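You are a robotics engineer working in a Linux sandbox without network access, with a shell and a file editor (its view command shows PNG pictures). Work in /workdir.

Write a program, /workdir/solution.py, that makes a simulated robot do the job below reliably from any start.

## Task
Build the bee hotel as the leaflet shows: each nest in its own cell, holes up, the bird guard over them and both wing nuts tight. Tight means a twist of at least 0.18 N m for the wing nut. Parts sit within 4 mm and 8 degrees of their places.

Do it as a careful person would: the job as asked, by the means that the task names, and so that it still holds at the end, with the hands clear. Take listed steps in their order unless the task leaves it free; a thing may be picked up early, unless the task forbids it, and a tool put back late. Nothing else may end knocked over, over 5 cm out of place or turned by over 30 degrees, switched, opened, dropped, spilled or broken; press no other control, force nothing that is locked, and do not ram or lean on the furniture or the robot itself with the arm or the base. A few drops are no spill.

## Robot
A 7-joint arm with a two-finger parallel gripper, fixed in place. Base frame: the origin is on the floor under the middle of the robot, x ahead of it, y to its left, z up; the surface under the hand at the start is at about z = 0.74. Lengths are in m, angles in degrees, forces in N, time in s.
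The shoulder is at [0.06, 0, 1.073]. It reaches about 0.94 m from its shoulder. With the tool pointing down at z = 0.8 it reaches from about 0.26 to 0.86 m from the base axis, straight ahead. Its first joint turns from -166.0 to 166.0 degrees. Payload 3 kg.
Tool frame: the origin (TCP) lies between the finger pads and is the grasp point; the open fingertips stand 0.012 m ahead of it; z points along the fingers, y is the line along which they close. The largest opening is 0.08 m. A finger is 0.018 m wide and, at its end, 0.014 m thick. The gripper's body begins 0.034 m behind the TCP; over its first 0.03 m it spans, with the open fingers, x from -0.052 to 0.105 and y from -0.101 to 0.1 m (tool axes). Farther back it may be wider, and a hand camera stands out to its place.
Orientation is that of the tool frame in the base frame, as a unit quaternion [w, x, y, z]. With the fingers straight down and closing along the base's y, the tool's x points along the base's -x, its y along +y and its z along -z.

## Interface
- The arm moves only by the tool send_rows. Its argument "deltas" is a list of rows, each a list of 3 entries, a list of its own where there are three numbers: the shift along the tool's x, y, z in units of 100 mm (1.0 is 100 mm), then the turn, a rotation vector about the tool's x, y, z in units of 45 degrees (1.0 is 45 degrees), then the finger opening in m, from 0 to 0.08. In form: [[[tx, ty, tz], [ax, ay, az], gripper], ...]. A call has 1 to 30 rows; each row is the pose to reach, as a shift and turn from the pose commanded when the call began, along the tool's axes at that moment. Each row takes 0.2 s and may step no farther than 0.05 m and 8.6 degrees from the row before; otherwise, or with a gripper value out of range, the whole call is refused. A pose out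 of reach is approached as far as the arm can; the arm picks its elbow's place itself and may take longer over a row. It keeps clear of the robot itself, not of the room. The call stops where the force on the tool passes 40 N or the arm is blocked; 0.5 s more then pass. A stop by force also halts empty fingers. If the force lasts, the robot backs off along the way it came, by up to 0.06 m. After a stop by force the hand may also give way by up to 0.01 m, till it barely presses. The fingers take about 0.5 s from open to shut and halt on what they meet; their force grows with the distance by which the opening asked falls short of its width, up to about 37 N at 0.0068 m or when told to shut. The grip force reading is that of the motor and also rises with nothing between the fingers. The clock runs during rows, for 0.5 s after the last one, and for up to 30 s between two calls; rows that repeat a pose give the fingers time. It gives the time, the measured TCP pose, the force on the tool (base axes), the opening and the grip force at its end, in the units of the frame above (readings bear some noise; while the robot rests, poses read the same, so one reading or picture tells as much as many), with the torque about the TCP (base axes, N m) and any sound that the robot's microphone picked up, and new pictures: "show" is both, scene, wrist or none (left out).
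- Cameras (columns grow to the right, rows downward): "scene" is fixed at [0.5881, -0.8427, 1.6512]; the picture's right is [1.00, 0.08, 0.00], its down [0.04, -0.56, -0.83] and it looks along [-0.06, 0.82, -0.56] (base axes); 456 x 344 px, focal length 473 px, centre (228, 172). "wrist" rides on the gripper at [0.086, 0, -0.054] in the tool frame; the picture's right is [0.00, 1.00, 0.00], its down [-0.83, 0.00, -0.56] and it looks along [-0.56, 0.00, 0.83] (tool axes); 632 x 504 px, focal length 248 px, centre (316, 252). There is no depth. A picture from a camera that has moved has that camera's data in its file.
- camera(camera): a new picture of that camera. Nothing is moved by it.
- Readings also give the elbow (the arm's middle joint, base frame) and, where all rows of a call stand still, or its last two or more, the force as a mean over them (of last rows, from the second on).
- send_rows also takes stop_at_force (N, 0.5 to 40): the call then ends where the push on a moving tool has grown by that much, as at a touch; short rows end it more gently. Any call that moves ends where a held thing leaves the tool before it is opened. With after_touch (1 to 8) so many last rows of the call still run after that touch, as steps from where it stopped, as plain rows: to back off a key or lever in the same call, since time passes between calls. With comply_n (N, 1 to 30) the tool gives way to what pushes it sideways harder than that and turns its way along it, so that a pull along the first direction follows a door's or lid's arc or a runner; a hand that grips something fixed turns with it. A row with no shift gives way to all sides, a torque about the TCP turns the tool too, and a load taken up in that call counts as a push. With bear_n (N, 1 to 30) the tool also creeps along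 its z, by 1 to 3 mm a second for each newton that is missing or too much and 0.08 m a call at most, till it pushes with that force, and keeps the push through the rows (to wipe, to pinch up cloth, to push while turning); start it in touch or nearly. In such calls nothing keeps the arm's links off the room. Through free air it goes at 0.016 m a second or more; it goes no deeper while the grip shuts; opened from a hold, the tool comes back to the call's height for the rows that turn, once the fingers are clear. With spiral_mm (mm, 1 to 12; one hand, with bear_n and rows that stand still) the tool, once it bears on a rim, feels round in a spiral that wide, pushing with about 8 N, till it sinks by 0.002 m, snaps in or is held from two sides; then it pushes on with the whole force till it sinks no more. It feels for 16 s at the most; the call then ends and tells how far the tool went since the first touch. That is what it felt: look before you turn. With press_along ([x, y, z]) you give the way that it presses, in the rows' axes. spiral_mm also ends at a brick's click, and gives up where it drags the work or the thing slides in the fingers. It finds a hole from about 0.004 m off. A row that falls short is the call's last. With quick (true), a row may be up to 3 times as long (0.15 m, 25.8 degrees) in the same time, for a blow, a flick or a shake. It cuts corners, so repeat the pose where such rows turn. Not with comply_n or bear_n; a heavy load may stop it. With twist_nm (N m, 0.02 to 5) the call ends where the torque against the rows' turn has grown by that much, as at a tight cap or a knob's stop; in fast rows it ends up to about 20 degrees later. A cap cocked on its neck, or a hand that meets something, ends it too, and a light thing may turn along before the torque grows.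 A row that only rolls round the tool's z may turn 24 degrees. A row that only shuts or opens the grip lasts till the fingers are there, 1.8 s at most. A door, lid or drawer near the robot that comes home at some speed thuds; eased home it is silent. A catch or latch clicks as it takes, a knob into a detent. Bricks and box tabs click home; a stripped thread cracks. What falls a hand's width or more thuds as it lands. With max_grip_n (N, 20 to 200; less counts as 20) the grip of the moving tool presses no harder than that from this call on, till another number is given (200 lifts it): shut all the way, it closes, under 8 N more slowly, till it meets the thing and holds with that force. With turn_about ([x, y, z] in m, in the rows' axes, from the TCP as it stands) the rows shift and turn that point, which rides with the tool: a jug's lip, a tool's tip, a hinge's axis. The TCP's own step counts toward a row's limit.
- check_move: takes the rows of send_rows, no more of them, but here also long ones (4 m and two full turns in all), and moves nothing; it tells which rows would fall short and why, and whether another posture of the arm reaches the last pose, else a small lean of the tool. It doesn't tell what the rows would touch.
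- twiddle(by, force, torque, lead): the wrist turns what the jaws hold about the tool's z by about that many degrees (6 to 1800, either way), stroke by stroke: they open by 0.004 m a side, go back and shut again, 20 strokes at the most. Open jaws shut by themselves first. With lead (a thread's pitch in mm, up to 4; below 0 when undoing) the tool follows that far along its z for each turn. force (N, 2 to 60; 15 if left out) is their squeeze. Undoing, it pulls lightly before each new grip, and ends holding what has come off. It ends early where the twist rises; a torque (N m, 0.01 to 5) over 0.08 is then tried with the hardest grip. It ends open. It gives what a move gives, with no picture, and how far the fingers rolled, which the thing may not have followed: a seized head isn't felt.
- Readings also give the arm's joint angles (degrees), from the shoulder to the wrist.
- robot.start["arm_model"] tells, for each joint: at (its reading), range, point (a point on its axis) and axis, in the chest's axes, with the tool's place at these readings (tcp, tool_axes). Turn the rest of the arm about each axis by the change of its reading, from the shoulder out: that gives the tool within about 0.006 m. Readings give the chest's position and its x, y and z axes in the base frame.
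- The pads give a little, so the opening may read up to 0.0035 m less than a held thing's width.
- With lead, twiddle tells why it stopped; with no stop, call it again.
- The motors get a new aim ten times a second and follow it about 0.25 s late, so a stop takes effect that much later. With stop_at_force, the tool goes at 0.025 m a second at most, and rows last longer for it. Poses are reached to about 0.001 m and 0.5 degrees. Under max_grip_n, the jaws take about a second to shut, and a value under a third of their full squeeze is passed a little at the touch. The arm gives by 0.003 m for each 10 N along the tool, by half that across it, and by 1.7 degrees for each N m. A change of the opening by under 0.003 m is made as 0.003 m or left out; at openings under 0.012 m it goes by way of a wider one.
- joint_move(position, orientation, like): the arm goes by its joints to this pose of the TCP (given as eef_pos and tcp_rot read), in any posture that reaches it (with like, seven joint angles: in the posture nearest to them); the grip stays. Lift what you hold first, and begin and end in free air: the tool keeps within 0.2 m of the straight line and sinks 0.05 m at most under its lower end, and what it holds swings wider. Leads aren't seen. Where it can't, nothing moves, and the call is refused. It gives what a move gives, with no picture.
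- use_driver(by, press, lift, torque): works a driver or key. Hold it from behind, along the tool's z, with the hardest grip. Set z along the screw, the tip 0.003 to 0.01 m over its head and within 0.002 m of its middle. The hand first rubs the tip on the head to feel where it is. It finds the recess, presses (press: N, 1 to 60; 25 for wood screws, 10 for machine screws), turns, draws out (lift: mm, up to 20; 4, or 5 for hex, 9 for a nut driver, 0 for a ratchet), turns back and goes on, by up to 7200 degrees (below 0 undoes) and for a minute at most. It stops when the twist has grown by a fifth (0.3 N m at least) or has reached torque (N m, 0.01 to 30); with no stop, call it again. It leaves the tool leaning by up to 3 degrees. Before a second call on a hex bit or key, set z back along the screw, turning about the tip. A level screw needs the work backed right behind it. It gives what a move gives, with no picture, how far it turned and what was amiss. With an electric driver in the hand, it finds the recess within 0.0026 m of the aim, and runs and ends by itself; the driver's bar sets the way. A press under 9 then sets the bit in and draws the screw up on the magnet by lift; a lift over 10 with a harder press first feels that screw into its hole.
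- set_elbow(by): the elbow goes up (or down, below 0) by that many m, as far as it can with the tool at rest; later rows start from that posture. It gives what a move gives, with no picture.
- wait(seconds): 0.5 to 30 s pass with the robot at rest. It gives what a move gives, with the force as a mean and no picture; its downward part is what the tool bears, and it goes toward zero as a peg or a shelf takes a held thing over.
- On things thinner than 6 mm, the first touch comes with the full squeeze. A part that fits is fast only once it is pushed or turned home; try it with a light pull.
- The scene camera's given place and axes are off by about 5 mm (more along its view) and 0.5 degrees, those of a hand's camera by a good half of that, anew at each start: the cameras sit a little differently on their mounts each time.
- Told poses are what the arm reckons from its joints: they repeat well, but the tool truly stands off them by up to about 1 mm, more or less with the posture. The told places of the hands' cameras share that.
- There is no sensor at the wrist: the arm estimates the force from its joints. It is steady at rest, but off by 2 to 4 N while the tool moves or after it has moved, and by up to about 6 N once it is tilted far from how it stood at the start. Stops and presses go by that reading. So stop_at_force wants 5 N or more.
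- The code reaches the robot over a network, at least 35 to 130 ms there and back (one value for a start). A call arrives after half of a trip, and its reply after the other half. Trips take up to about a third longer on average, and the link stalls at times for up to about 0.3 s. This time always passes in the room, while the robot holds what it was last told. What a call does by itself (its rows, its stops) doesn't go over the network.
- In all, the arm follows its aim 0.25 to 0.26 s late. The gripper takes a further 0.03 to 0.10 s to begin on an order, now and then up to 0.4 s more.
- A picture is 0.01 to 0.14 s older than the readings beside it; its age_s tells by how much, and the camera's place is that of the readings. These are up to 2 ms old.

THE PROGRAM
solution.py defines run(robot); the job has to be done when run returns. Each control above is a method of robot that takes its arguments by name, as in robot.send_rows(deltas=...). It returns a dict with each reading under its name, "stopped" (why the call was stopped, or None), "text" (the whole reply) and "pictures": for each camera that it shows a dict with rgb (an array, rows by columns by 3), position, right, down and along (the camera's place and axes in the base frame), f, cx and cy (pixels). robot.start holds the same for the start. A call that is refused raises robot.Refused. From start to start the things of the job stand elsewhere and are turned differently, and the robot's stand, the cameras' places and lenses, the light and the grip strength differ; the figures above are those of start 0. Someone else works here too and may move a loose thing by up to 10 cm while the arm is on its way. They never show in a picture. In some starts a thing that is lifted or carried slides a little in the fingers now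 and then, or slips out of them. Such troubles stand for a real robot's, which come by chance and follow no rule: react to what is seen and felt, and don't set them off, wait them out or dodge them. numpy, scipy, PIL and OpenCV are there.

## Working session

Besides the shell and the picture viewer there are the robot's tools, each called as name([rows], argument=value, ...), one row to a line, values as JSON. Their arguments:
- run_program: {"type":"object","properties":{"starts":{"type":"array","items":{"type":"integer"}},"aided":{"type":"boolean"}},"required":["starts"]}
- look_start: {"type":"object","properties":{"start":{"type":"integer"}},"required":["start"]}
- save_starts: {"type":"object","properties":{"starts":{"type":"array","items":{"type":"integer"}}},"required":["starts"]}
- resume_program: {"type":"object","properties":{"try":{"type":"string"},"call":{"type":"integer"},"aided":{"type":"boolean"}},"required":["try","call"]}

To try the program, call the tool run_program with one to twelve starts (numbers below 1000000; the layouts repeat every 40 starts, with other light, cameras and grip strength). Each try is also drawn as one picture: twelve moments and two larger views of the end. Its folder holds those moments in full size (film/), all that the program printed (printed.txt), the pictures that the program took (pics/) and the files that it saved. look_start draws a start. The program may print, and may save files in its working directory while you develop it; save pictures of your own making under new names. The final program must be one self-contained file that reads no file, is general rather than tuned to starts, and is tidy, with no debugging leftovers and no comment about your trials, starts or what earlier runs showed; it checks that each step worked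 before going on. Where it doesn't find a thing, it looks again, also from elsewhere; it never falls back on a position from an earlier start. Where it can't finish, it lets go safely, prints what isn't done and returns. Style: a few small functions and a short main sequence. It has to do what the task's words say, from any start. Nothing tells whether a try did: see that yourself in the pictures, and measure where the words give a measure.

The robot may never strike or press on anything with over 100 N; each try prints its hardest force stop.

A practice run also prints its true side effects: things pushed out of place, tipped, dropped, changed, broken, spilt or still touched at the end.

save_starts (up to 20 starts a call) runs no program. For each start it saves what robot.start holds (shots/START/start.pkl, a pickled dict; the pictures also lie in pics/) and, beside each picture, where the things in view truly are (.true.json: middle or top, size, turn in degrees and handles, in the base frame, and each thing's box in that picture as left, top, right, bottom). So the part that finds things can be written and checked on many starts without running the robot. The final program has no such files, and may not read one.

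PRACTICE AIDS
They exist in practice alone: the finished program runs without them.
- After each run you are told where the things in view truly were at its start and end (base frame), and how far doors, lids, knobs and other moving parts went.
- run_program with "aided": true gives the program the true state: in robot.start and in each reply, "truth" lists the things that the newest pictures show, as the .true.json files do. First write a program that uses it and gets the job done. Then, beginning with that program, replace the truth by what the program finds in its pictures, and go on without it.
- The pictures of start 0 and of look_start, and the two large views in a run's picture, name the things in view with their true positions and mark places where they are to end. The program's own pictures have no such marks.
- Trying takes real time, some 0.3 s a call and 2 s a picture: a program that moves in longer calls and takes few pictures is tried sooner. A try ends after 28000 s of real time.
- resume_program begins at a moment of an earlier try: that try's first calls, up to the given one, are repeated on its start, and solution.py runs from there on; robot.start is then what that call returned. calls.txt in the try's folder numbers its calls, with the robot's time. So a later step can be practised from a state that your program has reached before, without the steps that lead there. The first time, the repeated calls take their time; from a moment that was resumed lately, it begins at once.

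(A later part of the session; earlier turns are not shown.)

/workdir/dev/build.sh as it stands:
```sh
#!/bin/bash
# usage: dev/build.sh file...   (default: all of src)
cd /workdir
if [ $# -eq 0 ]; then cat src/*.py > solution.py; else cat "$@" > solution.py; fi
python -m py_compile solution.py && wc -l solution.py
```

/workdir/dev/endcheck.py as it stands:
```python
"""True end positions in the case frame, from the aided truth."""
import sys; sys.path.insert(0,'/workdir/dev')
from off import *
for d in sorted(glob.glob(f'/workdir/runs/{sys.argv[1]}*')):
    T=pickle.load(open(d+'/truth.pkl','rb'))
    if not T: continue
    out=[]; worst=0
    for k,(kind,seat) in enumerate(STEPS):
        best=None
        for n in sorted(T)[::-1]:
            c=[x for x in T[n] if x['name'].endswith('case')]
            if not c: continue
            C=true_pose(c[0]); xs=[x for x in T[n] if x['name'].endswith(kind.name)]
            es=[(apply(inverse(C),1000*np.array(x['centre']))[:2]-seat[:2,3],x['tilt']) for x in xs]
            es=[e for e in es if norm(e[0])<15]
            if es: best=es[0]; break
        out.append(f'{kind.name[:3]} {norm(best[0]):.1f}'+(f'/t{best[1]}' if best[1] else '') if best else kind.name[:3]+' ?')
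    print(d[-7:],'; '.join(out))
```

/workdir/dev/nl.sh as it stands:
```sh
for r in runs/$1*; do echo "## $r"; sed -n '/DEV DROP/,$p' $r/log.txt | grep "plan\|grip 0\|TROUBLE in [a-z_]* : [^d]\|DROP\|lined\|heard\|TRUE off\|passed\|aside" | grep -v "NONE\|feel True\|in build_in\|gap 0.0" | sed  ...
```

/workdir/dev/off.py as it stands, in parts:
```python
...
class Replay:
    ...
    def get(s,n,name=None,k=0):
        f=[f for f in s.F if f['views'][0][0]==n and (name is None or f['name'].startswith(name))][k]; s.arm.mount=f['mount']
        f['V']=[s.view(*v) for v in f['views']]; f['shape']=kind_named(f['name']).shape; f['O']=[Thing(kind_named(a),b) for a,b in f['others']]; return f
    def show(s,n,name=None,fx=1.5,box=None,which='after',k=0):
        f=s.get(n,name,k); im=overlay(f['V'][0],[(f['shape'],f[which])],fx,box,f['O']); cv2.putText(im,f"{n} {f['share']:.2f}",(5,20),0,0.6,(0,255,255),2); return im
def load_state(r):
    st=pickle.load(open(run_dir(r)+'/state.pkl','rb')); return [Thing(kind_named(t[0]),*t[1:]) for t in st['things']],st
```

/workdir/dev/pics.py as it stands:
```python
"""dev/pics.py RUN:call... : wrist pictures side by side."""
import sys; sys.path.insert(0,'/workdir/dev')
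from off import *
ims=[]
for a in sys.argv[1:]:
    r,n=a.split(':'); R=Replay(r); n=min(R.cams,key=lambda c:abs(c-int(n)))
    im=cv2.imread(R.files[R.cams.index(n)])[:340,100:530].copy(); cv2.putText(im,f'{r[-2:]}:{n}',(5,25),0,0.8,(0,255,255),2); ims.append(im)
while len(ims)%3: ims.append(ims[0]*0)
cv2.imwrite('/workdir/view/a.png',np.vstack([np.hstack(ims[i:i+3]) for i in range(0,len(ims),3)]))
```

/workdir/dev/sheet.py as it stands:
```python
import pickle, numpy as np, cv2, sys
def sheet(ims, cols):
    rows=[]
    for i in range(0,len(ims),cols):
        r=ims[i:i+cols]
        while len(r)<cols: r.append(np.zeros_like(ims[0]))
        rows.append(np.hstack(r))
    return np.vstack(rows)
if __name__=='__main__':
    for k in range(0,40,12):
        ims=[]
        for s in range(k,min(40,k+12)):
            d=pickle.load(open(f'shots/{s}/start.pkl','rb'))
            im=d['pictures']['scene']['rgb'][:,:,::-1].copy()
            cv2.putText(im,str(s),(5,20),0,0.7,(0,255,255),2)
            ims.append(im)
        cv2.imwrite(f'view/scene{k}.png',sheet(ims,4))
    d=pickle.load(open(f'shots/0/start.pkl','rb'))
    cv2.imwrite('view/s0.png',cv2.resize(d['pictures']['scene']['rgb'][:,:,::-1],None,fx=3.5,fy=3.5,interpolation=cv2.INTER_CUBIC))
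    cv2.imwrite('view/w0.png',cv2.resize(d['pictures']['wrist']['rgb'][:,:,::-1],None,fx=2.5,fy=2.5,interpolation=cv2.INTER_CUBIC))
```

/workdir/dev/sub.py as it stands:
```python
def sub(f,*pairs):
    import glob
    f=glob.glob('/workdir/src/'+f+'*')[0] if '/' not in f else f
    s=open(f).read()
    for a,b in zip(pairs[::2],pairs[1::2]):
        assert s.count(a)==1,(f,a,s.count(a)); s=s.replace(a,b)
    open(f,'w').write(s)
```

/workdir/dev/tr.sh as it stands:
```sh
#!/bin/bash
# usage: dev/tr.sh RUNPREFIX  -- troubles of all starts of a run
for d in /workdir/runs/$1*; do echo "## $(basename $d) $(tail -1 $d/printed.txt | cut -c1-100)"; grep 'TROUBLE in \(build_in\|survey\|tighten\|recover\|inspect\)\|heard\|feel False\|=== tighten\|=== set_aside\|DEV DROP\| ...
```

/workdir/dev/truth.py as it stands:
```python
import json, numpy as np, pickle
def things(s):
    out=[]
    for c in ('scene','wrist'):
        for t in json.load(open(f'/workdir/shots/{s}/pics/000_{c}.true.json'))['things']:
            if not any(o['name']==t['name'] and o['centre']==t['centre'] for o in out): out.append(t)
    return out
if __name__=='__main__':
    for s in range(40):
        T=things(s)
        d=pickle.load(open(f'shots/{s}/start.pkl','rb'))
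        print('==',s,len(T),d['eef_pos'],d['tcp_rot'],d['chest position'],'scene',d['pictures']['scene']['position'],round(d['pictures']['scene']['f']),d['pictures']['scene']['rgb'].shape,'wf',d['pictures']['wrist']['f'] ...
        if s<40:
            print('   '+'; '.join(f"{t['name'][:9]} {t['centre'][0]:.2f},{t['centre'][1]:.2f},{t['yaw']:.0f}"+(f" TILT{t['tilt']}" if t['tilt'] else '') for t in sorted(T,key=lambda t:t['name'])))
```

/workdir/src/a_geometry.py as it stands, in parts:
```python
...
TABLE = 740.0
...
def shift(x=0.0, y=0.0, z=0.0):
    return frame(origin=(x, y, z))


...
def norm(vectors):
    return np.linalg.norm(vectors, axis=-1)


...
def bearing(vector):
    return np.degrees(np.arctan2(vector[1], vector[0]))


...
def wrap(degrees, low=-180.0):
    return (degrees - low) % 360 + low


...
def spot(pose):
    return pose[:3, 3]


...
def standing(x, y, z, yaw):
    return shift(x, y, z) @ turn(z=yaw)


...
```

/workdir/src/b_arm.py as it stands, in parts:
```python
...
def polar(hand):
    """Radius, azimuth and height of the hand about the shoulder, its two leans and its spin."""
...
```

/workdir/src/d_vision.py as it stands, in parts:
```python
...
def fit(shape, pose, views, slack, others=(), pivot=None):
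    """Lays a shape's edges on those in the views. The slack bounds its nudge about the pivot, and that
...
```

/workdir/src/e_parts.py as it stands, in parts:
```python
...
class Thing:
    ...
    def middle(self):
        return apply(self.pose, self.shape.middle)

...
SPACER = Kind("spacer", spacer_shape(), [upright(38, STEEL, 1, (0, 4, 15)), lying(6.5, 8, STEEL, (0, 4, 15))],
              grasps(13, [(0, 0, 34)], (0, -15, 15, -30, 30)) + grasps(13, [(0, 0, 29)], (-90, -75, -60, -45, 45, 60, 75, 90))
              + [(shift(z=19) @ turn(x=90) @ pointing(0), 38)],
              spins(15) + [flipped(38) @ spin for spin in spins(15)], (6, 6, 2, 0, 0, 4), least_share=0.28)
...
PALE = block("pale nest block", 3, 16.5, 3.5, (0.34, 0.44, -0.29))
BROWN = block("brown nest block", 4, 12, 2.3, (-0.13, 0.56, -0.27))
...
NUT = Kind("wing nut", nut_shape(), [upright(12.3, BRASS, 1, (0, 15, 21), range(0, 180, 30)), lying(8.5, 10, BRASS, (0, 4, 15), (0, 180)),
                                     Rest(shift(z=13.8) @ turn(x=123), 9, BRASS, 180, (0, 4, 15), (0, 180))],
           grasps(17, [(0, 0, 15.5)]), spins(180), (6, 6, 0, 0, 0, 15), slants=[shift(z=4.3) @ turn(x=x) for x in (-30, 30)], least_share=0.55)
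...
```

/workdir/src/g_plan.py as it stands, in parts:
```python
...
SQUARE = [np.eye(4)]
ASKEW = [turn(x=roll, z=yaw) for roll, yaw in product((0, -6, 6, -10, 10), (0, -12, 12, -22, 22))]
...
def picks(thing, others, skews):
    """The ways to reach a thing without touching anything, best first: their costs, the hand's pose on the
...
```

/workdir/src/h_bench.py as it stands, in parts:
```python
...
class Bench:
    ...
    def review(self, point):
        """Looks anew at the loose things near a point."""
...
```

```bash
cd /workdir && python - <<'EOF'
import sys; sys.path.insert(0,'dev')
from sub import sub
sub('h_','''        small, tilt = thing.kind in (SPACER, NUT) and not thing.fallen, 6 * (thing.kind is NUT and thing.fallen)
        slack = (across, across, 1.5 * small, tilt, tilt, across * (2 if thing.kind is NUT else 0.8))
''','''        slack = (across, across, 1.5 * (thing.kind is SPACER and not thing.fallen), 0, 0, 0.8 * across)
        if thing.kind is NUT:
            slack = (across, across, *((2, 6, 6) if thing.fallen else (1.5, 0, 0)), 2 * across)
''')
sub('i_','''        if thing.fallen:
            bench.review(thing.middle)
''','''        if thing.kind is NUT and goal[2, 2] > 0.5:
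            thing.pose, thing.lost = standing(*thing.middle[:2], TABLE, 0), True
''')
EOF
dev/build.sh src/*.py dev/instr.py; cd dev; time python dry.py whole
```

```text
1640 solution.py
40 of 40 mean picks 1.38
real	6m8.226s
user	12m10.309s
sys	0m1.320s
```

run_program(starts=[49,50,57,58,61,63,64,65], aided=true)

```text
start 49: the program ran to its end; ended at 1085 s after 635 calls; force stops 0; side effects: none; picture: runs/043_start49/film.png
truly, at the start (base frame, m): bee hotel case middle [0.432, 0.471, 0.814], turned 40.0 degrees; long divider middle [0.535, 0.238, 0.79], turned -45.0 degrees; short divider middle [0.472, 0.214, 0.79], turned -45.0 degrees; spacer middle [0.479, 0.173, 0.774], turned 147.0 degrees; short divider middle [0.431, 0.173, 0.79], turned -45.0 degrees; spacer middle [0.612, 0.066, 0.759], turned -148.0 degrees; pale nest block middle [0.326, 0.31, 0.785], turned -80.0 degrees; reed bundle middle [0.222, 0.383, 0.785], turned -153.0 degrees; red nest block middle [0.222, 0.604, 0.785], turned -130.0 degrees; grey nest block middle [0.031, 0.73, 0.785], turned 26.0 degrees; brown nest block middle [0.143, 0.449, 0.785], turned 1.0 degrees; reed bundle middle [0.056, 0.618, 0.785], turned 59.0 degrees; nest log middle [0.342, 0.619, 0.785], turned -69.0 degrees; bird guard middle [0.698, 0.293, 0.748], turned -125.0 degrees; wing nut middle [0.582, 0.104, 0.772], turned -45.0 degrees; wing nut middle [0.541, 0.063, 0.772], turned -45.0 degrees
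truly, at the end (base frame, m): bee hotel case middle [0.432, 0.471, 0.814], turned 40.0 degrees; long divider middle [0.455, 0.444, 0.788], turned -140.0 degrees; short divider middle [0.477, 0.463, 0.788], turned -50.0 degrees; spacer middle [0.416, 0.491, 0.842], turned 169.0 degrees; short divider middle [0.433, 0.424, 0.788], turned -50.0 degrees; spacer middle [0.495, 0.398, 0.842], turned -138.0 degrees; pale nest block middle [0.303, 0.375, 0.765], turned -67.0 degrees; reed bundle middle [0.222, 0.383, 0.785], turned -153.0 degrees; red nest block middle [0.222, 0.604, 0.785], turned -130.0 degrees; grey nest block middle [0.031, 0.73, 0.785], turned 26.0 degrees; brown nest block middle [0.143, 0.449, 0.785], turned 1.0 degrees; reed bundle middle [0.435, 0.466, 0.798], turned -96.0 degrees; nest log middle [0.395, 0.514, 0.798], turned -21.0 degrees; bird guard middle [0.698, 0.293, 0.748], turned -125.0 degrees; wing nut middle [0.585, 0.107, 0.772], turned -45.0 degrees; wing nut middle [0.544, 0.066, 0.772], turned -45.0 degrees
Not finished: the hand can't get at the pale nest block. Not built in: bird guard, pale nest block, red nest block, grey nest block, brown nest block, reed bundle, wing nut, wing nut.

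start 50: the program ran to its end; ended at 1110 s after 684 calls; force stops 0; side effects: none; picture: runs/043_start50/film.png
truly, at the start (base frame, m): bee hotel case middle [0.538, 0.53, 0.814], turned -53.0 degrees; long divider middle [0.641, 0.274, 0.79], turned -45.0 degrees; short divider middle [0.578, 0.25, 0.79], turned -45.0 degrees; spacer middle [0.39, 0.406, 0.759], turned 61.0 degrees; short divider middle [0.537, 0.209, 0.79], turned -45.0 degrees; spacer middle [0.622, 0.354, 0.759], turned -3.0 degrees; pale nest block middle [0.33, 0.618, 0.785], turned -148.0 degrees; reed bundle middle [0.239, 0.716, 0.785], turned 144.0 degrees; red nest block middle [0.345, 0.745, 0.785], turned -28.0 degrees; grey nest block middle [0.306, 0.474, 0.785], turned 104.0 degrees; brown nest block middle [0.472, 0.718, 0.785], turned 10.0 degrees; reed bundle middle [0.073, 0.754, 0.785], turned -74.0 degrees; nest log middle [0.231, 0.536, 0.785], turned 111.0 degrees; bird guard middle [0.737, 0.389, 0.748], turned -41.0 degrees; wing nut middle [0.688, 0.139, 0.772], turned -45.0 degrees; wing nut middle [0.647, 0.098, 0.772], turned -45.0 degrees
truly, at the end (base frame, m): bee hotel case middle [0.538, 0.53, 0.814], turned -53.0 degrees; long divider middle [0.51, 0.508, 0.788], turned 127.0 degrees; short divider middle [0.493, 0.532, 0.788], turned -143.0 degrees; spacer middle [0.462, 0.472, 0.842], turned 163.0 degrees; short divider middle [0.528, 0.485, 0.788], turned -143.0 degrees; spacer middle [0.559, 0.545, 0.842], turned 11.0 degrees; pale nest block middle [0.498, 0.572, 0.798], turned -143.0 degrees; reed bundle middle [0.239, 0.716, 0.785], turned 144.0 degrees; red nest block middle [0.568, 0.479, 0.798], turned -53.0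 degrees; grey nest block middle [0.306, 0.474, 0.785], turned 104.0 degrees; brown nest block middle [0.488, 0.794, 0.785], turned 11.0 degrees; reed bundle middle [0.534, 0.527, 0.798], turned -22.0 degrees; nest log middle [0.583, 0.564, 0.798], turned 68.0 degrees; bird guard middle [0.737, 0.389, 0.748], turned -41.0 degrees; wing nut middle [0.688, 0.139, 0.772], turned -45.0 degrees; wing nut middle [0.647, 0.098, 0.772], turned -45.0 degrees
Not finished: the hand can't get at the brown nest block. Not built in: bird guard, grey nest block, brown nest block, reed bundle, wing nut, wing nut.

start 57: the program ran to its end; ended at 743 s after 427 calls; force stops 0; side effects: none; picture: runs/043_start57/film.png
truly, at the start (base frame, m): bee hotel case middle [0.397, 0.346, 0.814], turned 146.0 degrees; long divider middle [0.626, 0.151, 0.79], turned -49.0 degrees; short divider middle [0.561, 0.131, 0.79], turned -49.0 degrees; spacer middle [0.418, 0.128, 0.759], turned -133.0 degrees; short divider middle [0.518, 0.093, 0.79], turned -49.0 degrees; spacer middle [0.663, 0.26, 0.762], turned 113.0 degrees; pale nest block middle [0.304, 0.58, 0.785], turned -163.0 degrees; reed bundle middle [0.113, 0.489, 0.785], turned 33.0 degrees; red nest block middle [0.149, 0.618, 0.785], turned 87.0 degrees; grey nest block middle [0.226, 0.662, 0.785], turned 25.0 degrees; brown nest block middle [0.037, 0.638, 0.785], turned 146.0 degrees; reed bundle middle [0.21, 0.451, 0.785], turned -118.0 degrees; nest log middle [0.431, 0.657, 0.785], turned -20.0 degrees; bird guard middle [0.704, 0.251, 0.748], turned -45.0 degrees; wing nut middle [0.664, 0.014, 0.772], turned -49.0 degrees; wing nut middle [0.621, -0.024, 0.772], turned -49.0 degrees
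truly, at the end (base frame, m): bee hotel case middle [0.398, 0.347, 0.814], turned 146.0 degrees; long divider middle [0.418, 0.376, 0.788], turned -34.0 degrees; short divider middle [0.443, 0.36, 0.788], turned -124.0 degrees; short divider middle [0.394, 0.392, 0.788], turned -124.0 degrees; spacer middle [0.383, 0.325, 0.842], turned 111.0 degrees; pale nest block middle [0.45, 0.319, 0.798], turned -124.0 degrees; reed bundle middle [0.402, 0.35, 0.798], turned -16.0 degrees; red nest block middle [0.355, 0.385, 0.798], turned 56.0 degrees; grey nest block middle [0.482, 0.367, 0.798], turned 56.0 degrees; brown nest block middle [0.434, 0.4, 0.798], turned 56.0 degrees; reed bundle middle [0.386, 0.431, 0.798], turned -137.0 degrees; nest log middle [0.366, 0.298, 0.798], turned -35.0 degrees; bird guard middle [0.417, 0.375, 0.869], turned -34.0 degrees; wing nut middle [0.452, 0.426, 0.888], turned -60.0 degrees; wing nut middle [0.383, 0.325, 0.888], turned -65.0 degrees; divider board middle [0.6, 0.087, 0.754], turned -49.0 degrees
The bee hotel is built and both wing nuts are tight.

start 58: the program ran to its end; ended at 1179 s after 683 calls; force stops 0; side effects: none; picture: runs/043_start58/film.png
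truly, at the start (base frame, m): bee hotel case middle [0.483, 0.438, 0.814], turned -45.0 degrees; long divider middle [0.604, 0.231, 0.79], turned -39.0 degrees; short divider middle [0.543, 0.2, 0.79], turned -39.0 degrees; spacer middle [0.687, -0.021, 0.759], turned 120.0 degrees; short divider middle [0.507, 0.155, 0.79], turned -39.0 degrees; spacer middle [0.624, 0.313, 0.759], turned -129.0 degrees; pale nest block middle [0.343, 0.31, 0.785], turned -93.0 degrees; reed bundle middle [0.097, 0.648, 0.785], turned 77.0 degrees; red nest block middle [0.183, 0.479, 0.785], turned -92.0 degrees; grey nest block middle [0.417, 0.706, 0.785], turned 103.0 degrees; brown nest block middle [0.655, 0.495, 0.785], turned -136.0 degrees; reed bundle middle [0.271, 0.398, 0.785], turned -58.0 degrees; nest log middle [0.227, 0.699, 0.785], turned 80.0 degrees; bird guard middle [0.846, 0.259, 0.748], turned -19.0 degrees; wing nut middle [0.665, 0.103, 0.772], turned -39.0 degrees; wing nut middle [0.629, 0.058, 0.772], turned -39.0 degrees
truly, at the end (base frame, m): bee hotel case middle [0.484, 0.439, 0.814], turned -45.0 degrees; long divider middle [0.459, 0.414, 0.788], turned -45.0 degrees; short divider middle [0.48, 0.393, 0.788], turned -135.0 degrees; spacer middle [0.502, 0.457, 0.842], turned -145.0 degrees; short divider middle [0.439, 0.434, 0.788], turned -135.0 degrees; spacer middle [0.415, 0.37, 0.842], turned -145.0 degrees; pale nest block middle [0.438, 0.475, 0.798], turned -44.0 degrees; reed bundle middle [0.481, 0.433, 0.798], turned 136.0 degrees; red nest block middle [0.52, 0.393, 0.798], turned -45.0 degrees; grey nest block middle [0.396, 0.434, 0.798], turned 45.0 degrees; brown nest block middle [0.439, 0.393, 0.798], turned -135.0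 degrees; reed bundle middle [0.48, 0.351, 0.798], turned -73.0 degrees; nest log middle [0.523, 0.479, 0.798], turned 32.0 degrees; bird guard middle [0.459, 0.414, 0.869], turned -45.0 degrees; wing nut middle [0.416, 0.37, 0.888], turned -73.0 degrees; wing nut middle [0.502, 0.457, 0.888], turned 105.0 degrees
The bee hotel is built and both wing nuts are tight.

start 61: the program ran to its end; ended at 784 s after 453 calls; force stops 0; side effects: none; picture: runs/043_start61/film.png
truly, at the start (base frame, m): bee hotel case middle [0.569, -0.002, 0.814], turned -72.0 degrees; long divider middle [0.483, -0.258, 0.79], turned -89.0 degrees; short divider middle [0.421, -0.231, 0.79], turned -89.0 degrees; spacer middle [0.539, -0.418, 0.759], turned -61.0 degrees; short divider middle [0.363, -0.233, 0.79], turned -89.0 degrees; spacer middle [0.332, -0.126, 0.759], turned -10.0 degrees; pale nest block middle [0.373, 0.073, 0.785], turned 162.0 degrees; reed bundle middle [0.443, 0.39, 0.785], turned -9.0 degrees; red nest block middle [0.476, 0.224, 0.785], turned -64.0 degrees; grey nest block middle [0.591, 0.437, 0.785], turned -72.0 degrees; brown nest block middle [0.771, 0.281, 0.785], turned 156.0 degrees; reed bundle middle [0.69, 0.185, 0.785], turned -110.0 degrees; nest log middle [0.384, 0.307, 0.785], turned -46.0 degrees; bird guard middle [0.618, -0.257, 0.748], turned -88.0 degrees; wing nut middle [0.424, -0.387, 0.772], turned -89.0 degrees; wing nut middle [0.366, -0.389, 0.772], turned -89.0 degrees
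truly, at the end (base frame, m): bee hotel case middle [0.568, -0.003, 0.814], turned -73.0 degrees; long divider middle [0.535, -0.014, 0.788], turned -73.0 degrees; short divider middle [0.543, -0.041, 0.788], turned -163.0 degrees; spacer middle [0.476, -0.032, 0.842], turned -34.0 degrees; short divider middle [0.526, 0.014, 0.788], turned -163.0 degrees; pale nest block middle [0.544, 0.051, 0.798], turned -163.0 degrees; reed bundle middle [0.563, -0.005, 0.798], turned 68.0 degrees; red nest block middle [0.58, -0.061, 0.798], turned -73.0 degrees; grey nest block middle [0.489, 0.033, 0.798], turned -163.0 degrees; brown nest block middle [0.507, -0.022, 0.798], turned 108.0 degrees; reed bundle middle [0.523, -0.077, 0.798], turned -121.0 degrees; nest log middle [0.624, 0.013, 0.798], turned -85.0 degrees; bird guard middle [0.535, -0.014, 0.869], turned -73.0 degrees; wing nut middle [0.593, 0.004, 0.888], turned 61.0 degrees; wing nut middle [0.476, -0.032, 0.888], turned 12.0 degrees; leaflet middle [0.866, -0.059, 0.873], turned -83.0 degrees
The bee hotel is built and both wing nuts are tight.

start 63: the program ran to its end; ended at 771 s after 431 calls; force stops 0; side effects: none; picture: runs/043_start63/film.png
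truly, at the start (base frame, m): bee hotel case middle [0.423, 0.58, 0.814], turned 35.0 degrees; long divider middle [0.573, 0.351, 0.79], turned -46.0 degrees; short divider middle [0.509, 0.329, 0.79], turned -46.0 degrees; spacer middle [0.61, 0.49, 0.75], turned 36.0 degrees; short divider middle [0.467, 0.288, 0.79], turned -46.0 degrees; spacer middle [0.521, 0.358, 0.774], turned -42.0 degrees; pale nest block middle [0.355, 0.361, 0.785], turned -91.0 degrees; reed bundle middle [0.041, 0.697, 0.785], turned -6.0 degrees; red nest block middle [0.237, 0.781, 0.785], turned -174.0 degrees; grey nest block middle [0.039, 0.807, 0.785], turned -36.0 degrees; brown nest block middle [0.108, 0.753, 0.785], turned -67.0 degrees; reed bundle middle [0.177, 0.632, 0.785], turned 175.0 degrees; nest log middle [0.267, 0.457, 0.785], turned 1.0 degrees; bird guard middle [0.651, 0.447, 0.748], turned -50.0 degrees; wing nut middle [0.617, 0.216, 0.772], turned -46.0 degrees; wing nut middle [0.576, 0.176, 0.772], turned -46.0 degrees
truly, at the end (base frame, m): bee hotel case middle [0.424, 0.577, 0.814], turned 35.0 degrees; long divider middle [0.444, 0.548, 0.788], turned -145.0 degrees; short divider middle [0.468, 0.565, 0.788], turned -55.0 degrees; spacer middle [0.41, 0.599, 0.842], turned 87.0 degrees; short divider middle [0.42, 0.532, 0.788], turned -55.0 degrees; spacer middle [0.479, 0.498, 0.842], turned -36.0 degrees; pale nest block middle [0.38, 0.539, 0.798], turned -146.0 degrees; reed bundle middle [0.427, 0.571, 0.798], turned 165.0 degrees; red nest block middle [0.475, 0.604, 0.798], turned 125.0 degrees; grey nest block middle [0.413, 0.491, 0.798], turned -145.0 degrees; brown nest block middle [0.461, 0.524, 0.798], turned -55.0 degrees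; reed bundle middle [0.51, 0.557, 0.798], turned 151.0 degrees; nest log middle [0.39, 0.625, 0.798], turned 7.0 degrees; bird guard middle [0.444, 0.548, 0.869], turned 34.0 degrees; wing nut middle [0.479, 0.498, 0.888], turned -175.0 degrees; wing nut middle [0.41, 0.598, 0.888], turned -173.0 degrees
The bee hotel is built and both wing nuts are tight.

start 64: the program ran to its end; ended at 756 s after 435 calls; force stops 0; side effects: none; picture: runs/043_start64/film.png
truly, at the start (base frame, m): bee hotel case middle [0.585, 0.079, 0.814], turned 93.0 degrees; long divider middle [0.505, -0.16, 0.79], turned -93.0 degrees; short divider middle [0.444, -0.129, 0.79], turned -93.0 degrees; spacer middle [0.433, -0.355, 0.759], turned -34.0 degrees; short divider middle [0.386, -0.126, 0.79], turned -93.0 degrees; spacer middle [0.382, 0.036, 0.759], turned -46.0 degrees; pale nest block middle [0.519, 0.272, 0.785], turned -32.0 degrees; reed bundle middle [0.521, 0.619, 0.785], turned -170.0 degrees; red nest block middle [0.586, 0.416, 0.785], turned 17.0 degrees; grey nest block middle [0.637, 0.334, 0.785], turned -42.0 degrees; brown nest block middle [0.396, 0.397, 0.785], turned 145.0 degrees; reed bundle middle [0.356, 0.121, 0.785], turned 6.0 degrees; nest log middle [0.439, 0.493, 0.785], turned -110.0 degrees; bird guard middle [0.663, -0.162, 0.748], turned -76.0 degrees; wing nut middle [0.436, -0.285, 0.772], turned -93.0 degrees; wing nut middle [0.378, -0.282, 0.772], turned -93.0 degrees
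truly, at the end (base frame, m): bee hotel case middle [0.583, 0.078, 0.814], turned 93.0 degrees; long divider middle [0.619, 0.08, 0.788], turned -87.0 degrees; short divider middle [0.621, 0.052, 0.788], turned -177.0 degrees; spacer middle [0.558, 0.078, 0.842], turned 15.0 degrees; short divider middle [0.618, 0.109, 0.788], turned -177.0 degrees; spacer middle [0.68, 0.083, 0.842], turned 22.0 degrees; pale nest block middle [0.594, 0.021, 0.798], turned 3.0 degrees; reed bundle middle [0.644, 0.139, 0.798], turned 149.0 degrees; red nest block middle [0.588, 0.136, 0.798], turned 3.0 degrees; grey nest block middle [0.651, 0.023, 0.798], turned 2.0 degrees; brown nest block middle [0.649, 0.082, 0.798], turned -87.0 degrees; reed bundle middle [0.591, 0.08, 0.798], turned -51.0 degrees; nest log middle [0.525, 0.076, 0.798], turned -177.0 degrees; bird guard middle [0.62, 0.081, 0.869], turned -87.0 degrees; wing nut middle [0.558, 0.077, 0.888], turned -111.0 degrees; wing nut middle [0.68, 0.084, 0.888], turned -137.0 degrees
The bee hotel is built and both wing nuts are tight.

start 65: the program ran to its end; ended at 1079 s after 600 calls; force stops 0; side effects: none; picture: runs/043_start65/film.png
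truly, at the start (base frame, m): bee hotel case middle [0.457, 0.487, 0.814], turned 47.0 degrees; long divider middle [0.604, 0.181, 0.79], turned -45.0 degrees; short divider middle [0.54, 0.156, 0.79], turned -45.0 degrees; spacer middle [0.389, 0.233, 0.759], turned 83.0 degrees; short divider middle [0.5, 0.115, 0.79], turned -45.0 degrees; spacer middle [0.762, 0.248, 0.762], turned -140.0 degrees; pale nest block middle [0.107, 0.8, 0.785], turned 46.0 degrees; reed bundle middle [0.212, 0.511, 0.785], turned 115.0 degrees; red nest block middle [0.37, 0.643, 0.785], turned 88.0 degrees; grey nest block middle [0.277, 0.401, 0.785], turned -84.0 degrees; brown nest block middle [0.264, 0.752, 0.785], turned 158.0 degrees; reed bundle middle [0.153, 0.654, 0.785], turned -133.0 degrees; nest log middle [0.088, 0.56, 0.785], turned 13.0 degrees; bird guard middle [0.719, 0.29, 0.748], turned -34.0 degrees; wing nut middle [0.652, 0.047, 0.772], turned -45.0 degrees; wing nut middle [0.611, 0.006, 0.772], turned -45.0 degrees
truly, at the end (base frame, m): bee hotel case middle [0.471, 0.537, 0.814], turned 34.0 degrees; spacer middle [0.526, 0.457, 0.842], turned 89.0 degrees; pale nest block middle [0.427, 0.5, 0.798], turned 125.0 degrees; reed bundle middle [0.555, 0.517, 0.798], turned 47.0 degrees; red nest block middle [0.523, 0.566, 0.798], turned 35.0 degrees; grey nest block middle [0.46, 0.452, 0.798], turned -146.0 degrees; brown nest block middle [0.508, 0.484, 0.798], turned 124.0 degrees; reed bundle middle [0.473, 0.532, 0.798], turned 81.0 degrees; nest log middle [0.438, 0.584, 0.798], turned -23.0 degrees; bird guard middle [0.491, 0.509, 0.869], turned 34.0 degrees; wing nut middle [0.457, 0.558, 0.888], turned -175.0 degrees; wing nut middle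 [0.526, 0.458, 0.888], turned 176.0 degrees; divider board middle [0.581, 0.116, 0.754], turned -45.0 degrees
RuntimeError: dev: gave up on wing nut
```

```bash
cd /workdir && dev/tr.sh 043 70 16; python dev/endcheck.py 043
```

```text
## 043_start49 Not finished: the hand can't get at the pale nest block. Not built in: bird guard, pale nest block, 
[64]  the short divider is not where it was|[135]  a part slipped out of the fingers|[170] aside nest log True fallen True |[195] aside nest log True fallen False |[242] heard: thud ; stopped in row 5: the held thing left the tool; is|[242]  a part slipped out of the fingers|[256] aside pale False fallen True |[272]  the hand can't get at the pale|[287] aside pale False fallen True |[303]  the hand can't get at the pale|[317] aside pale False fallen True |[333]  the hand can't get at the pale|[347] aside pale False fallen True |[363]  the hand can't get at the pale|[377] aside pale False fallen True |[393]  the hand can't get at the pale|
## 043_start50 Not finished: the hand can't get at the brown nest block. Not built in: bird guard, grey nest block,
[33]  a part slipped out of the fingers|[43] lost ['long divider'] (11.6s)|[50] lost ['long divider'] (10.3s)|[109]  a part slipped out of the fingers|[119] lost ['long divider'] (16.0s)|[126] lost ['long divider'] (12.7s)|[220]  the fingers missed the short divider|[357]  the brown is not where it was|[366] aside brown False fallen False |[382]  the hand can't get at the brown|[391] aside brown False fallen False |[407]  the hand can't get at the brown|[416] aside brown False fallen False |[432]  the hand can't get at the brown|[441] aside brown False fallen False |[457]  the hand can't get at the brown|
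## 043_start57 The bee hotel is built and both wing nuts are tight.
[275] feel False left [-0.24 -0.29 5.79] |[348] tighten True z=135.8 t=582.9 |[364] feel False left [-0.96 0.34 5.85] |[427] tighten True z=136.0 t=743.4 |
## 043_start58 The bee hotel is built and both wing nuts are tight.
[30] lost ['brown'] (9.3s)|[106]  a part slipped out of the fingers|[179] heard: thud ; stopped in row 11: the held thing left the tool; i|[179]  a part slipped out of the fingers|[206] aside spacer True fallen True |[216] heard: thud ; stopped in row 10: the held thing left the tool; i|[216]  a part slipped out of the fingers|[242] feel False left [-0.98 -0.09 67.05] |[249] feel False left [-1.26 0.36 67.08] |[256] feel False left [-0.36 0.08 66.98] |[263] feel False left [ 0.61 1.42 65.32] |[270] feel False left [ 0.54 0.17 67.26] |[277] feel False left [-0.09 0.07 67.51] |[278]  the spacer does not go in|[283] feel False left [ 0.38 0.82 65.44] |[285] put down |
## 043_start61 The bee hotel is built and both wing nuts are tight.
[57] feel False left [ 1.13 0.08 -0.76] |[146] feel False left [-0.66 0.22 1.46] |[222]  the reed bundle is not where it was|[282] feel False left [-0.56 0.55 1.87] |[283] feel False left [0.5 0.2 3. ] |[351] tighten True z=134.4 t=607.8 |[368] feel False left [-0.14 0.4 5.43] |[453] tighten True z=135.3 t=783.9 |
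## 043_start63 The bee hotel is built and both wing nuts are tight.
[273] feel False left [0.23 0.22 5.22] |[343] tighten True z=134.9 t=603.8 |[361] feel False left [0.44 1.05 4.1 ] |[431] tighten True z=134.7 t=770.8 |
## 043_start64 The bee hotel is built and both wing nuts are tight.
[270] feel False left [-0.07 0.7 6.32] |[356] tighten True z=135.4 t=599.6 |[372] feel False left [-0.26 0.57 6.54] |[435] tighten True z=134.2 t=756.0 |
## 043_start65 RuntimeError: dev: gave up on wing nut
[276] feel False left [0.78 0.41 5.14] |[357] tighten True z=134.8 t=588.4 |[373] feel False left [-0.18 -0.1 5.44] |[437] tighten : the fingers missed the wing nut|[449] tighten : the wing nut is not where it was|[458] lost ['wing nut'] (10.2s)|[465] lost ['wing nut'] (10.7s)|[515]  the wing nut is nowhere to be seen|[524] lost ['wing nut'] |[534] tighten : the wing nut is not where it was|[543] lost ['wing nut'] (9.3s)|[550] lost ['wing nut'] (10.0s)| if _miss[0]>1: raise RuntimeError('dev: gave up on '+t.kind.name)|RuntimeError: dev: gave up on wing nut|
start49 lon 0.3; sho 1.3; sho 0.5; spa 1.3; spa 0.6; nes 1.5; ree 1.1; pal ?; red ?; bro ?; gre ?; ree ?; bir ?
start50 lon 0.7; sho 0.7; sho 1.0; spa 1.0; spa 0.7; nes 1.7; ree 1.4; pal 0.5; red 0.9; bro ?; gre ?; ree ?; bir ?
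start57 lon 0.4; sho 0.2; sho 0.6; spa 0.9; spa 1.0; nes 1.0; ree 2.3; pal 1.1; red 1.5; bro 0.4; gre 1.0; ree 1.8; bir 1.6
start58 lon 1.0; sho 1.6; sho 1.6; spa 0.2; spa 0.9/t180; nes 1.1; ree 2.6; pal 0.7; red 0.7; bro 1.6; gre 0.7; ree 1.6; bir 1.5
start61 lon 0.7; sho 0.5; sho 0.4; spa 0.8; spa 0.7; nes 1.1; ree 0.2; pal 1.0; red 1.3; bro 0.4; gre 0.8; ree 0.5; bir 1.1
start63 lon 0.3; sho 0.8; sho 1.2; spa 0.3; spa 1.1; nes 0.8; ree 1.0; pal 0.5; red 2.0; bro 1.0; gre 0.4; ree 2.2; bir 0.3
start64 lon 0.7; sho 1.1; sho 1.4; spa 1.3; spa 0.7; nes 1.0; ree 1.7; pal 0.7; red 1.4; bro 1.7; gre 0.8; ree 1.3; bir 1.7
start65 lon 0.4; sho 0.5; sho 0.2; spa 1.1; spa 0.8; nes 1.3; ree 1.6; pal 0.9; red 1.9; bro 1.1; gre 1.4; ree 1.0; bir 1.4
```

```bash
cd /workdir && sed -n '/^\[42[5-9]\]/,/^\[466\]/p' runs/043_start65/log.txt | grep -v "pose off" | sed 's/  */ /g; s/np.float64//g; s/array//' | cut -c1-150 | awk '{k=$0; sub(/^\[[0-9]*\]/,"",k); if(k!=p) print; p=k}' | head -60; python dev/pics.py 043_start65:446 043_start65:449 043_start65:454 043_start49:249 043_start49:251 043_start50:364 2>&1 | tail -1
```

```text
[425] grip 0 gap 15.6 f 37.9 
[427] grip 50 gap 49.6 f 0.1 
[429] grip 0 gap 15.6 f 37.7 
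[430] CALL send_rows {'twist_nm': 0.35} | eef_pos: [0.4368, 0.5037, 0.8898] ; ft_force: [-1.4, -0.2, 1.2] ; opening: 0.015 ; j: [83.1, 31.3, -32.2, 10
[432] twist reading 0.3 gap 15.0 z 134.3 
[433] grip 26 gap 26.2 f 0.1 
[434] twist reading 0.18 gap 26.2 z 134.3 
[435] grip 50 gap 50.0 f 0.2 
[437] grip 0 gap 0.0 f 25.7 
[437] TROUBLE in tighten : the fingers missed the wing nut
[438] grip 8.0 gap 8.2 f 0.0 
[441] TRUE off long divider [ 8.86 45.26 0.5 ] at [0.491, 0.508, 0.788] tilt 0
[441] TRUE off short divider [ 4.64 49.47 0.5 ] at [0.467, 0.491, 0.788] tilt 0
[441] TRUE off short divider [-34.91 7.05 0.5 ] at [0.467, 0.491, 0.788] tilt 0
[441] TRUE off bird guard [ 8.86 46.26 0.65] at [0.491, 0.509, 0.869] tilt 0
[441] TRUE off nest log [24.26 57.51 0.5 ] at [0.438, 0.584, 0.798] tilt 0
[441] TRUE off pale nest block [ 5.62 59.91 0.5 ] at [0.427, 0.5, 0.798] tilt 0
[441] TRUE off red nest block [22.53 41.06 0.5 ] at [0.523, 0.566, 0.798] tilt 0
[441] TRUE off grey nest block [-3.8 51.46 0.5 ] at [0.46, 0.452, 0.798] tilt 0
[441] TRUE off brown nest block [ 4.65 41.03 0.5 ] at [0.508, 0.484, 0.798] tilt 0
[441] TRUE off reed bundle [12.08 49.49 0.5 ] at [0.473, 0.532, 0.798] tilt 0
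[441] TRUE off reed bundle [12.1 31.61 0.5 ] at [0.555, 0.517, 0.798] tilt 0
[441] TRUE off wing nut [-1.37 38.05 2.2 ] at [0.526, 0.458, 0.888] tilt 0
[441] TRUE off wing nut [20.2 54.3 2.7] at [0.457, 0.558, 0.888] tilt 0
[441] TRUE off spacer [-0.76 35.85 0.5 ] at [0.526, 0.457, 0.842] tilt 0
[441] TRUE off spacer [19.48 54.67 0.5 ] at [0.457, 0.559, 0.842] tilt 0
[443] TRUE off long divider [ 8.86 45.26 0.5 ] at [0.491, 0.508, 0.788] tilt 0
[443] TRUE off short divider [ 4.64 49.47 0.5 ] at [0.467, 0.491, 0.788] tilt 0
[443] TRUE off short divider [-34.91 7.05 0.5 ] at [0.467, 0.491, 0.788] tilt 0
[443] TRUE off bird guard [ 8.86 46.26 0.65] at [0.491, 0.509, 0.869] tilt 0
[443] TRUE off nest log [24.26 57.51 0.5 ] at [0.438, 0.584, 0.798] tilt 0
[443] TRUE off pale nest block [ 5.62 59.91 0.5 ] at [0.427, 0.5, 0.798] tilt 0
[443] TRUE off red nest block [22.53 41.06 0.5 ] at [0.523, 0.566, 0.798] tilt 0
[443] TRUE off grey nest block [-3.8 51.46 0.5 ] at [0.46, 0.452, 0.798] tilt 0
[443] TRUE off brown nest block [ 4.65 41.03 0.5 ] at [0.508, 0.484, 0.798] tilt 0
[443] TRUE off reed bundle [12.08 49.49 0.5 ] at [0.473, 0.532, 0.798] tilt 0
[443] TRUE off reed bundle [12.1 31.61 0.5 ] at [0.555, 0.517, 0.798] tilt 0
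[443] TRUE off wing nut [-1.37 38.05 2.2 ] at [0.526, 0.458, 0.888] tilt 0
[443] TRUE off wing nut [20.2 54.3 2.7] at [0.457, 0.558, 0.888] tilt 0
[443] TRUE off spacer [-0.76 35.85 0.5 ] at [0.526, 0.457, 0.842] tilt 0
[443] TRUE off spacer [19.48 54.67 0.5 ] at [0.457, 0.559, 0.842] tilt 0
[445] TRUE off long divider [ 8.86 45.26 0.5 ] at [0.491, 0.508, 0.788] tilt 0
[445] TRUE off short divider [ 4.64 49.47 0.5 ] at [0.467, 0.491, 0.788] tilt 0
[445] TRUE off short divider [-34.91 7.05 0.5 ] at [0.467, 0.491, 0.788] tilt 0
[445] TRUE off bird guard [ 8.86 46.26 0.65] at [0.491, 0.509, 0.869] tilt 0
[445] TRUE off nest log [24.26 57.51 0.5 ] at [0.438, 0.584, 0.798] tilt 0
[445] TRUE off pale nest block [ 5.62 59.91 0.5 ] at [0.427, 0.5, 0.798] tilt 0
[445] TRUE off red nest block [22.53 41.06 0.5 ] at [0.523, 0.566, 0.798] tilt 0
[445] TRUE off grey nest block [-3.8 51.46 0.5 ] at [0.46, 0.452, 0.798] tilt 0
[445] TRUE off brown nest block [ 4.65 41.03 0.5 ] at [0.508, 0.484, 0.798] tilt 0
[445] TRUE off reed bundle [12.08 49.49 0.5 ] at [0.473, 0.532, 0.798] tilt 0
[445] TRUE off reed bundle [12.1 31.61 0.5 ] at [0.555, 0.517, 0.798] tilt 0
[445] TRUE off wing nut [-1.37 38.05 2.2 ] at [0.526, 0.458, 0.888] tilt 0
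[445] TRUE off wing nut [20.2 54.3 2.7] at [0.457, 0.558, 0.888] tilt 0
[445] TRUE off spacer [-0.76 35.85 0.5 ] at [0.526, 0.457, 0.842] tilt 0
[445] TRUE off spacer [19.48 54.67 0.5 ] at [0.457, 0.559, 0.842] tilt 0
[445] fit case 0.21 [-1.4 -1.54 -0. 0. -0. 0.78] [441, 443, 445]
[445] find case (([470., 538., 813.]), (1.0)) [(0.15, 0.24, 0.79), (0.02, 0.13, 0.36)]
[445] reviewed [436.8 503.7 889.8] lost [] 
[445] === recovered 
```

View /workdir/view/a.png

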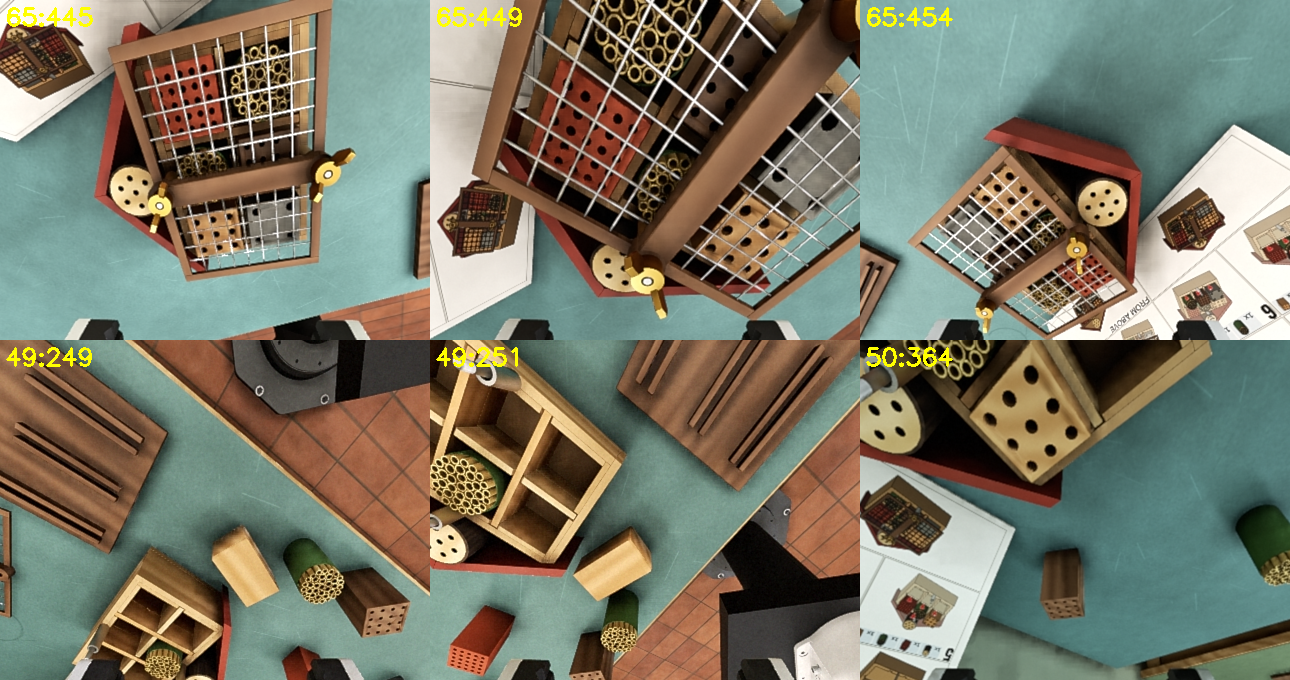

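```bash
cd /workdir && sed -n '/^\[446\]\|^\[447\]/,/^\[535\]/p' runs/043_start65/log.txt | grep "fit wing\|find wing\|fit case" | sed 's/  */ /g; s/np.float64//g; s/array//' | cut -c1-120; python - <<'EOF'
import sys; sys.path.insert(0,'dev')
from off import *
R=Replay('043_start65'); ims=[]
for f in [f for f in R.F if f['name']=='wing nut' and 445<f['views'][0][0]<460]:
    n=f['views'][0][0]; f=R.get(n,'wing'); ims.append(cv2.resize(R.show(n,'wing',4,(90,90)),(300,300))); 
    print(n,spot(f['before']),[(round(s,2),round(p[2,3]-f['before'][2,3],1),round(wrap(bearing(p[:3,0])-bearing(f['before'][:3,0])))) for p,s in (fit(NUT.shape,f['before'],f['V'],sl,f['O']) for sl in ((5,5,1.5,0,0,10),(5,5,4,0,0,10),(5,5,4,0,0,40)))])
cv2.imwrite('view/a.png',np.hstack(ims))
for r,k in (('043_start49',PALE),('043_start50',BROWN)):
    th,st=load_state(r); t=[t for t in th if t.kind is k][0]; O=[o for o in th if o is not t]
    print(r,t.middle,polar(shift(*t.middle))[:2],t.pose[:3,2],len(picks(t,O,SQUARE)),len(picks(t,O,ASKEW)))
    for o in O:
        if norm(o.middle-t.middle)<260: print('  without',o.kind.name,o.middle.round(),len(picks(t,[x for x in O if x is not o],ASKEW)))
    print('  alone',len(picks(t,[],SQUARE)),len(picks(t,[],ASKEW)),'case only',len(picks(t,O[:1],ASKEW)))
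EOF
```

```text
[447] fit case 0.88 [-0.23 -0.13 0. -0. 0. 0.26] [447]
[447] fit wing nut 0.66 [0.06 0.86 0.13 0. 0. 0.58] [447]
[449] fit case 0.87 [ 0.16 -0.05 0. 0. 0. -0.16] [449]
[449] fit wing nut 0.45 [-0.59 0.38 0.8 0. -0. 0.19] [449]
[458] fit case 0.86 [ 0.21 0.12 0. 0. 0. -0.13] [454, 456, 458]
[458] fit wing nut 0.54 [ 0.36 0.89 1.8 0. -0. 6.36] [454, 456, 458]
[458] find wing nut None [(0.19, 0.5, 0.62), (0.17, 0.5, 0.59), (0.17, 0.5, 0.59)]
[465] fit case 0.82 [-0.14 -0.14 0. 0. 0. -0.01] [461, 463, 465]
[465] fit wing nut 0.52 [ 0.42 0.81 1.28 0. -0. 3.99] [461, 463, 465]
[465] find wing nut None [(0.2, 0.5, 0.64), (0.15, 0.5, 0.55), (0.13, 0.5, 0.52)]
[481] find wing nut None [(0.04, 0.26, 0.41), (0.04, 0.26, 0.38), (0.03, 0.26, 0.36)]
[481] find wing nut None [(0.04, 0.26, 0.41), (0.04, 0.26, 0.38), (0.03, 0.26, 0.36)]
[498] find wing nut None [(0.03, 0.22, 0.34), (0.02, 0.22, 0.32), (0.02, 0.22, 0.29)]
[498] find wing nut None [(0.03, 0.22, 0.34), (0.02, 0.22, 0.32), (0.02, 0.22, 0.29)]
[515] find wing nut None [(0.08, 0.41, 0.43), (0.05, 0.38, 0.36), (0.05, 0.38, 0.35)]
[515] find wing nut None [(0.08, 0.41, 0.43), (0.05, 0.38, 0.36), (0.05, 0.38, 0.35)]
[530] fit case 0.81 [-0.05 0.13 -0. 0. 0. 0.04] [526, 528, 530]
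[530] fit wing nut 0.56 [0.31 0.9 1.02 0. 0. 2.35] [526, 528, 530]
[532] fit case 0.84 [-0.22 0.2 0. -0. 0. 0.2 ] [532]
[532] fit wing nut 0.59 [ 0.11 0.01 -0.23 0. -0. 7.82] [532]
[534] fit case 0.88 [ 0.13 -0.09 0. 0. 0. -0.11] [534]
[534] fit wing nut 0.50 [-1.03 -0.55 -0.05 0. -0. 2.62] [534]
447 [454.88 558.4  874.3 ] [(np.float64(0.66), np.float64(0.1), 1), (np.float64(0.61), np.float64(-0.0), 1), (np.float64(0.62), np.float64(-0.0), 1)]
449 [455.1  558.49 874.3 ] [(np.float64(0.45), np.float64(0.8), 0), (np.float64(0.51), np.float64(2.1), 0), (np.float64(0.51), np.float64(1.7), 0)]
454 [455.1  558.49 874.3 ] [(np.float64(0.54), np.float64(1.8), 6), (np.float64(0.5), np.float64(1.8), 3), (np.float64(0.5), np.float64(1.8), 4)]
043_start49 [304.71 374.32 765.  ] [447.21  56.83] [ 0.38 -0.92  0.  ] 0 0
  without case [433. 470. 813.] 28
  without long divider [456. 443. 788.] 0
  without short divider [434. 424. 787.] 0
  without short divider [478. 462. 788.] 0
  without nest log [396. 515. 797.] 0
  without red nest block [223. 603. 785.] 0
  without brown nest block [145. 448. 785.] 0
  without reed bundle [437. 465. 797.] 0
  without reed bundle [222. 384. 785.] 0
  without spacer [495. 396. 842.] 0
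  without spacer [417. 490. 841.] 0
  alone 11 255 case only 0
043_start50 [487.1  792.57 785.  ] [900.32  61.68] [-0. -0.  1.] 0 0
  without nest log [585. 564. 797.] 0
  without pale nest block [499. 572. 797.] 0
  without reed bundle [239. 716. 785.] 0
  alone 0 0 case only 0
```

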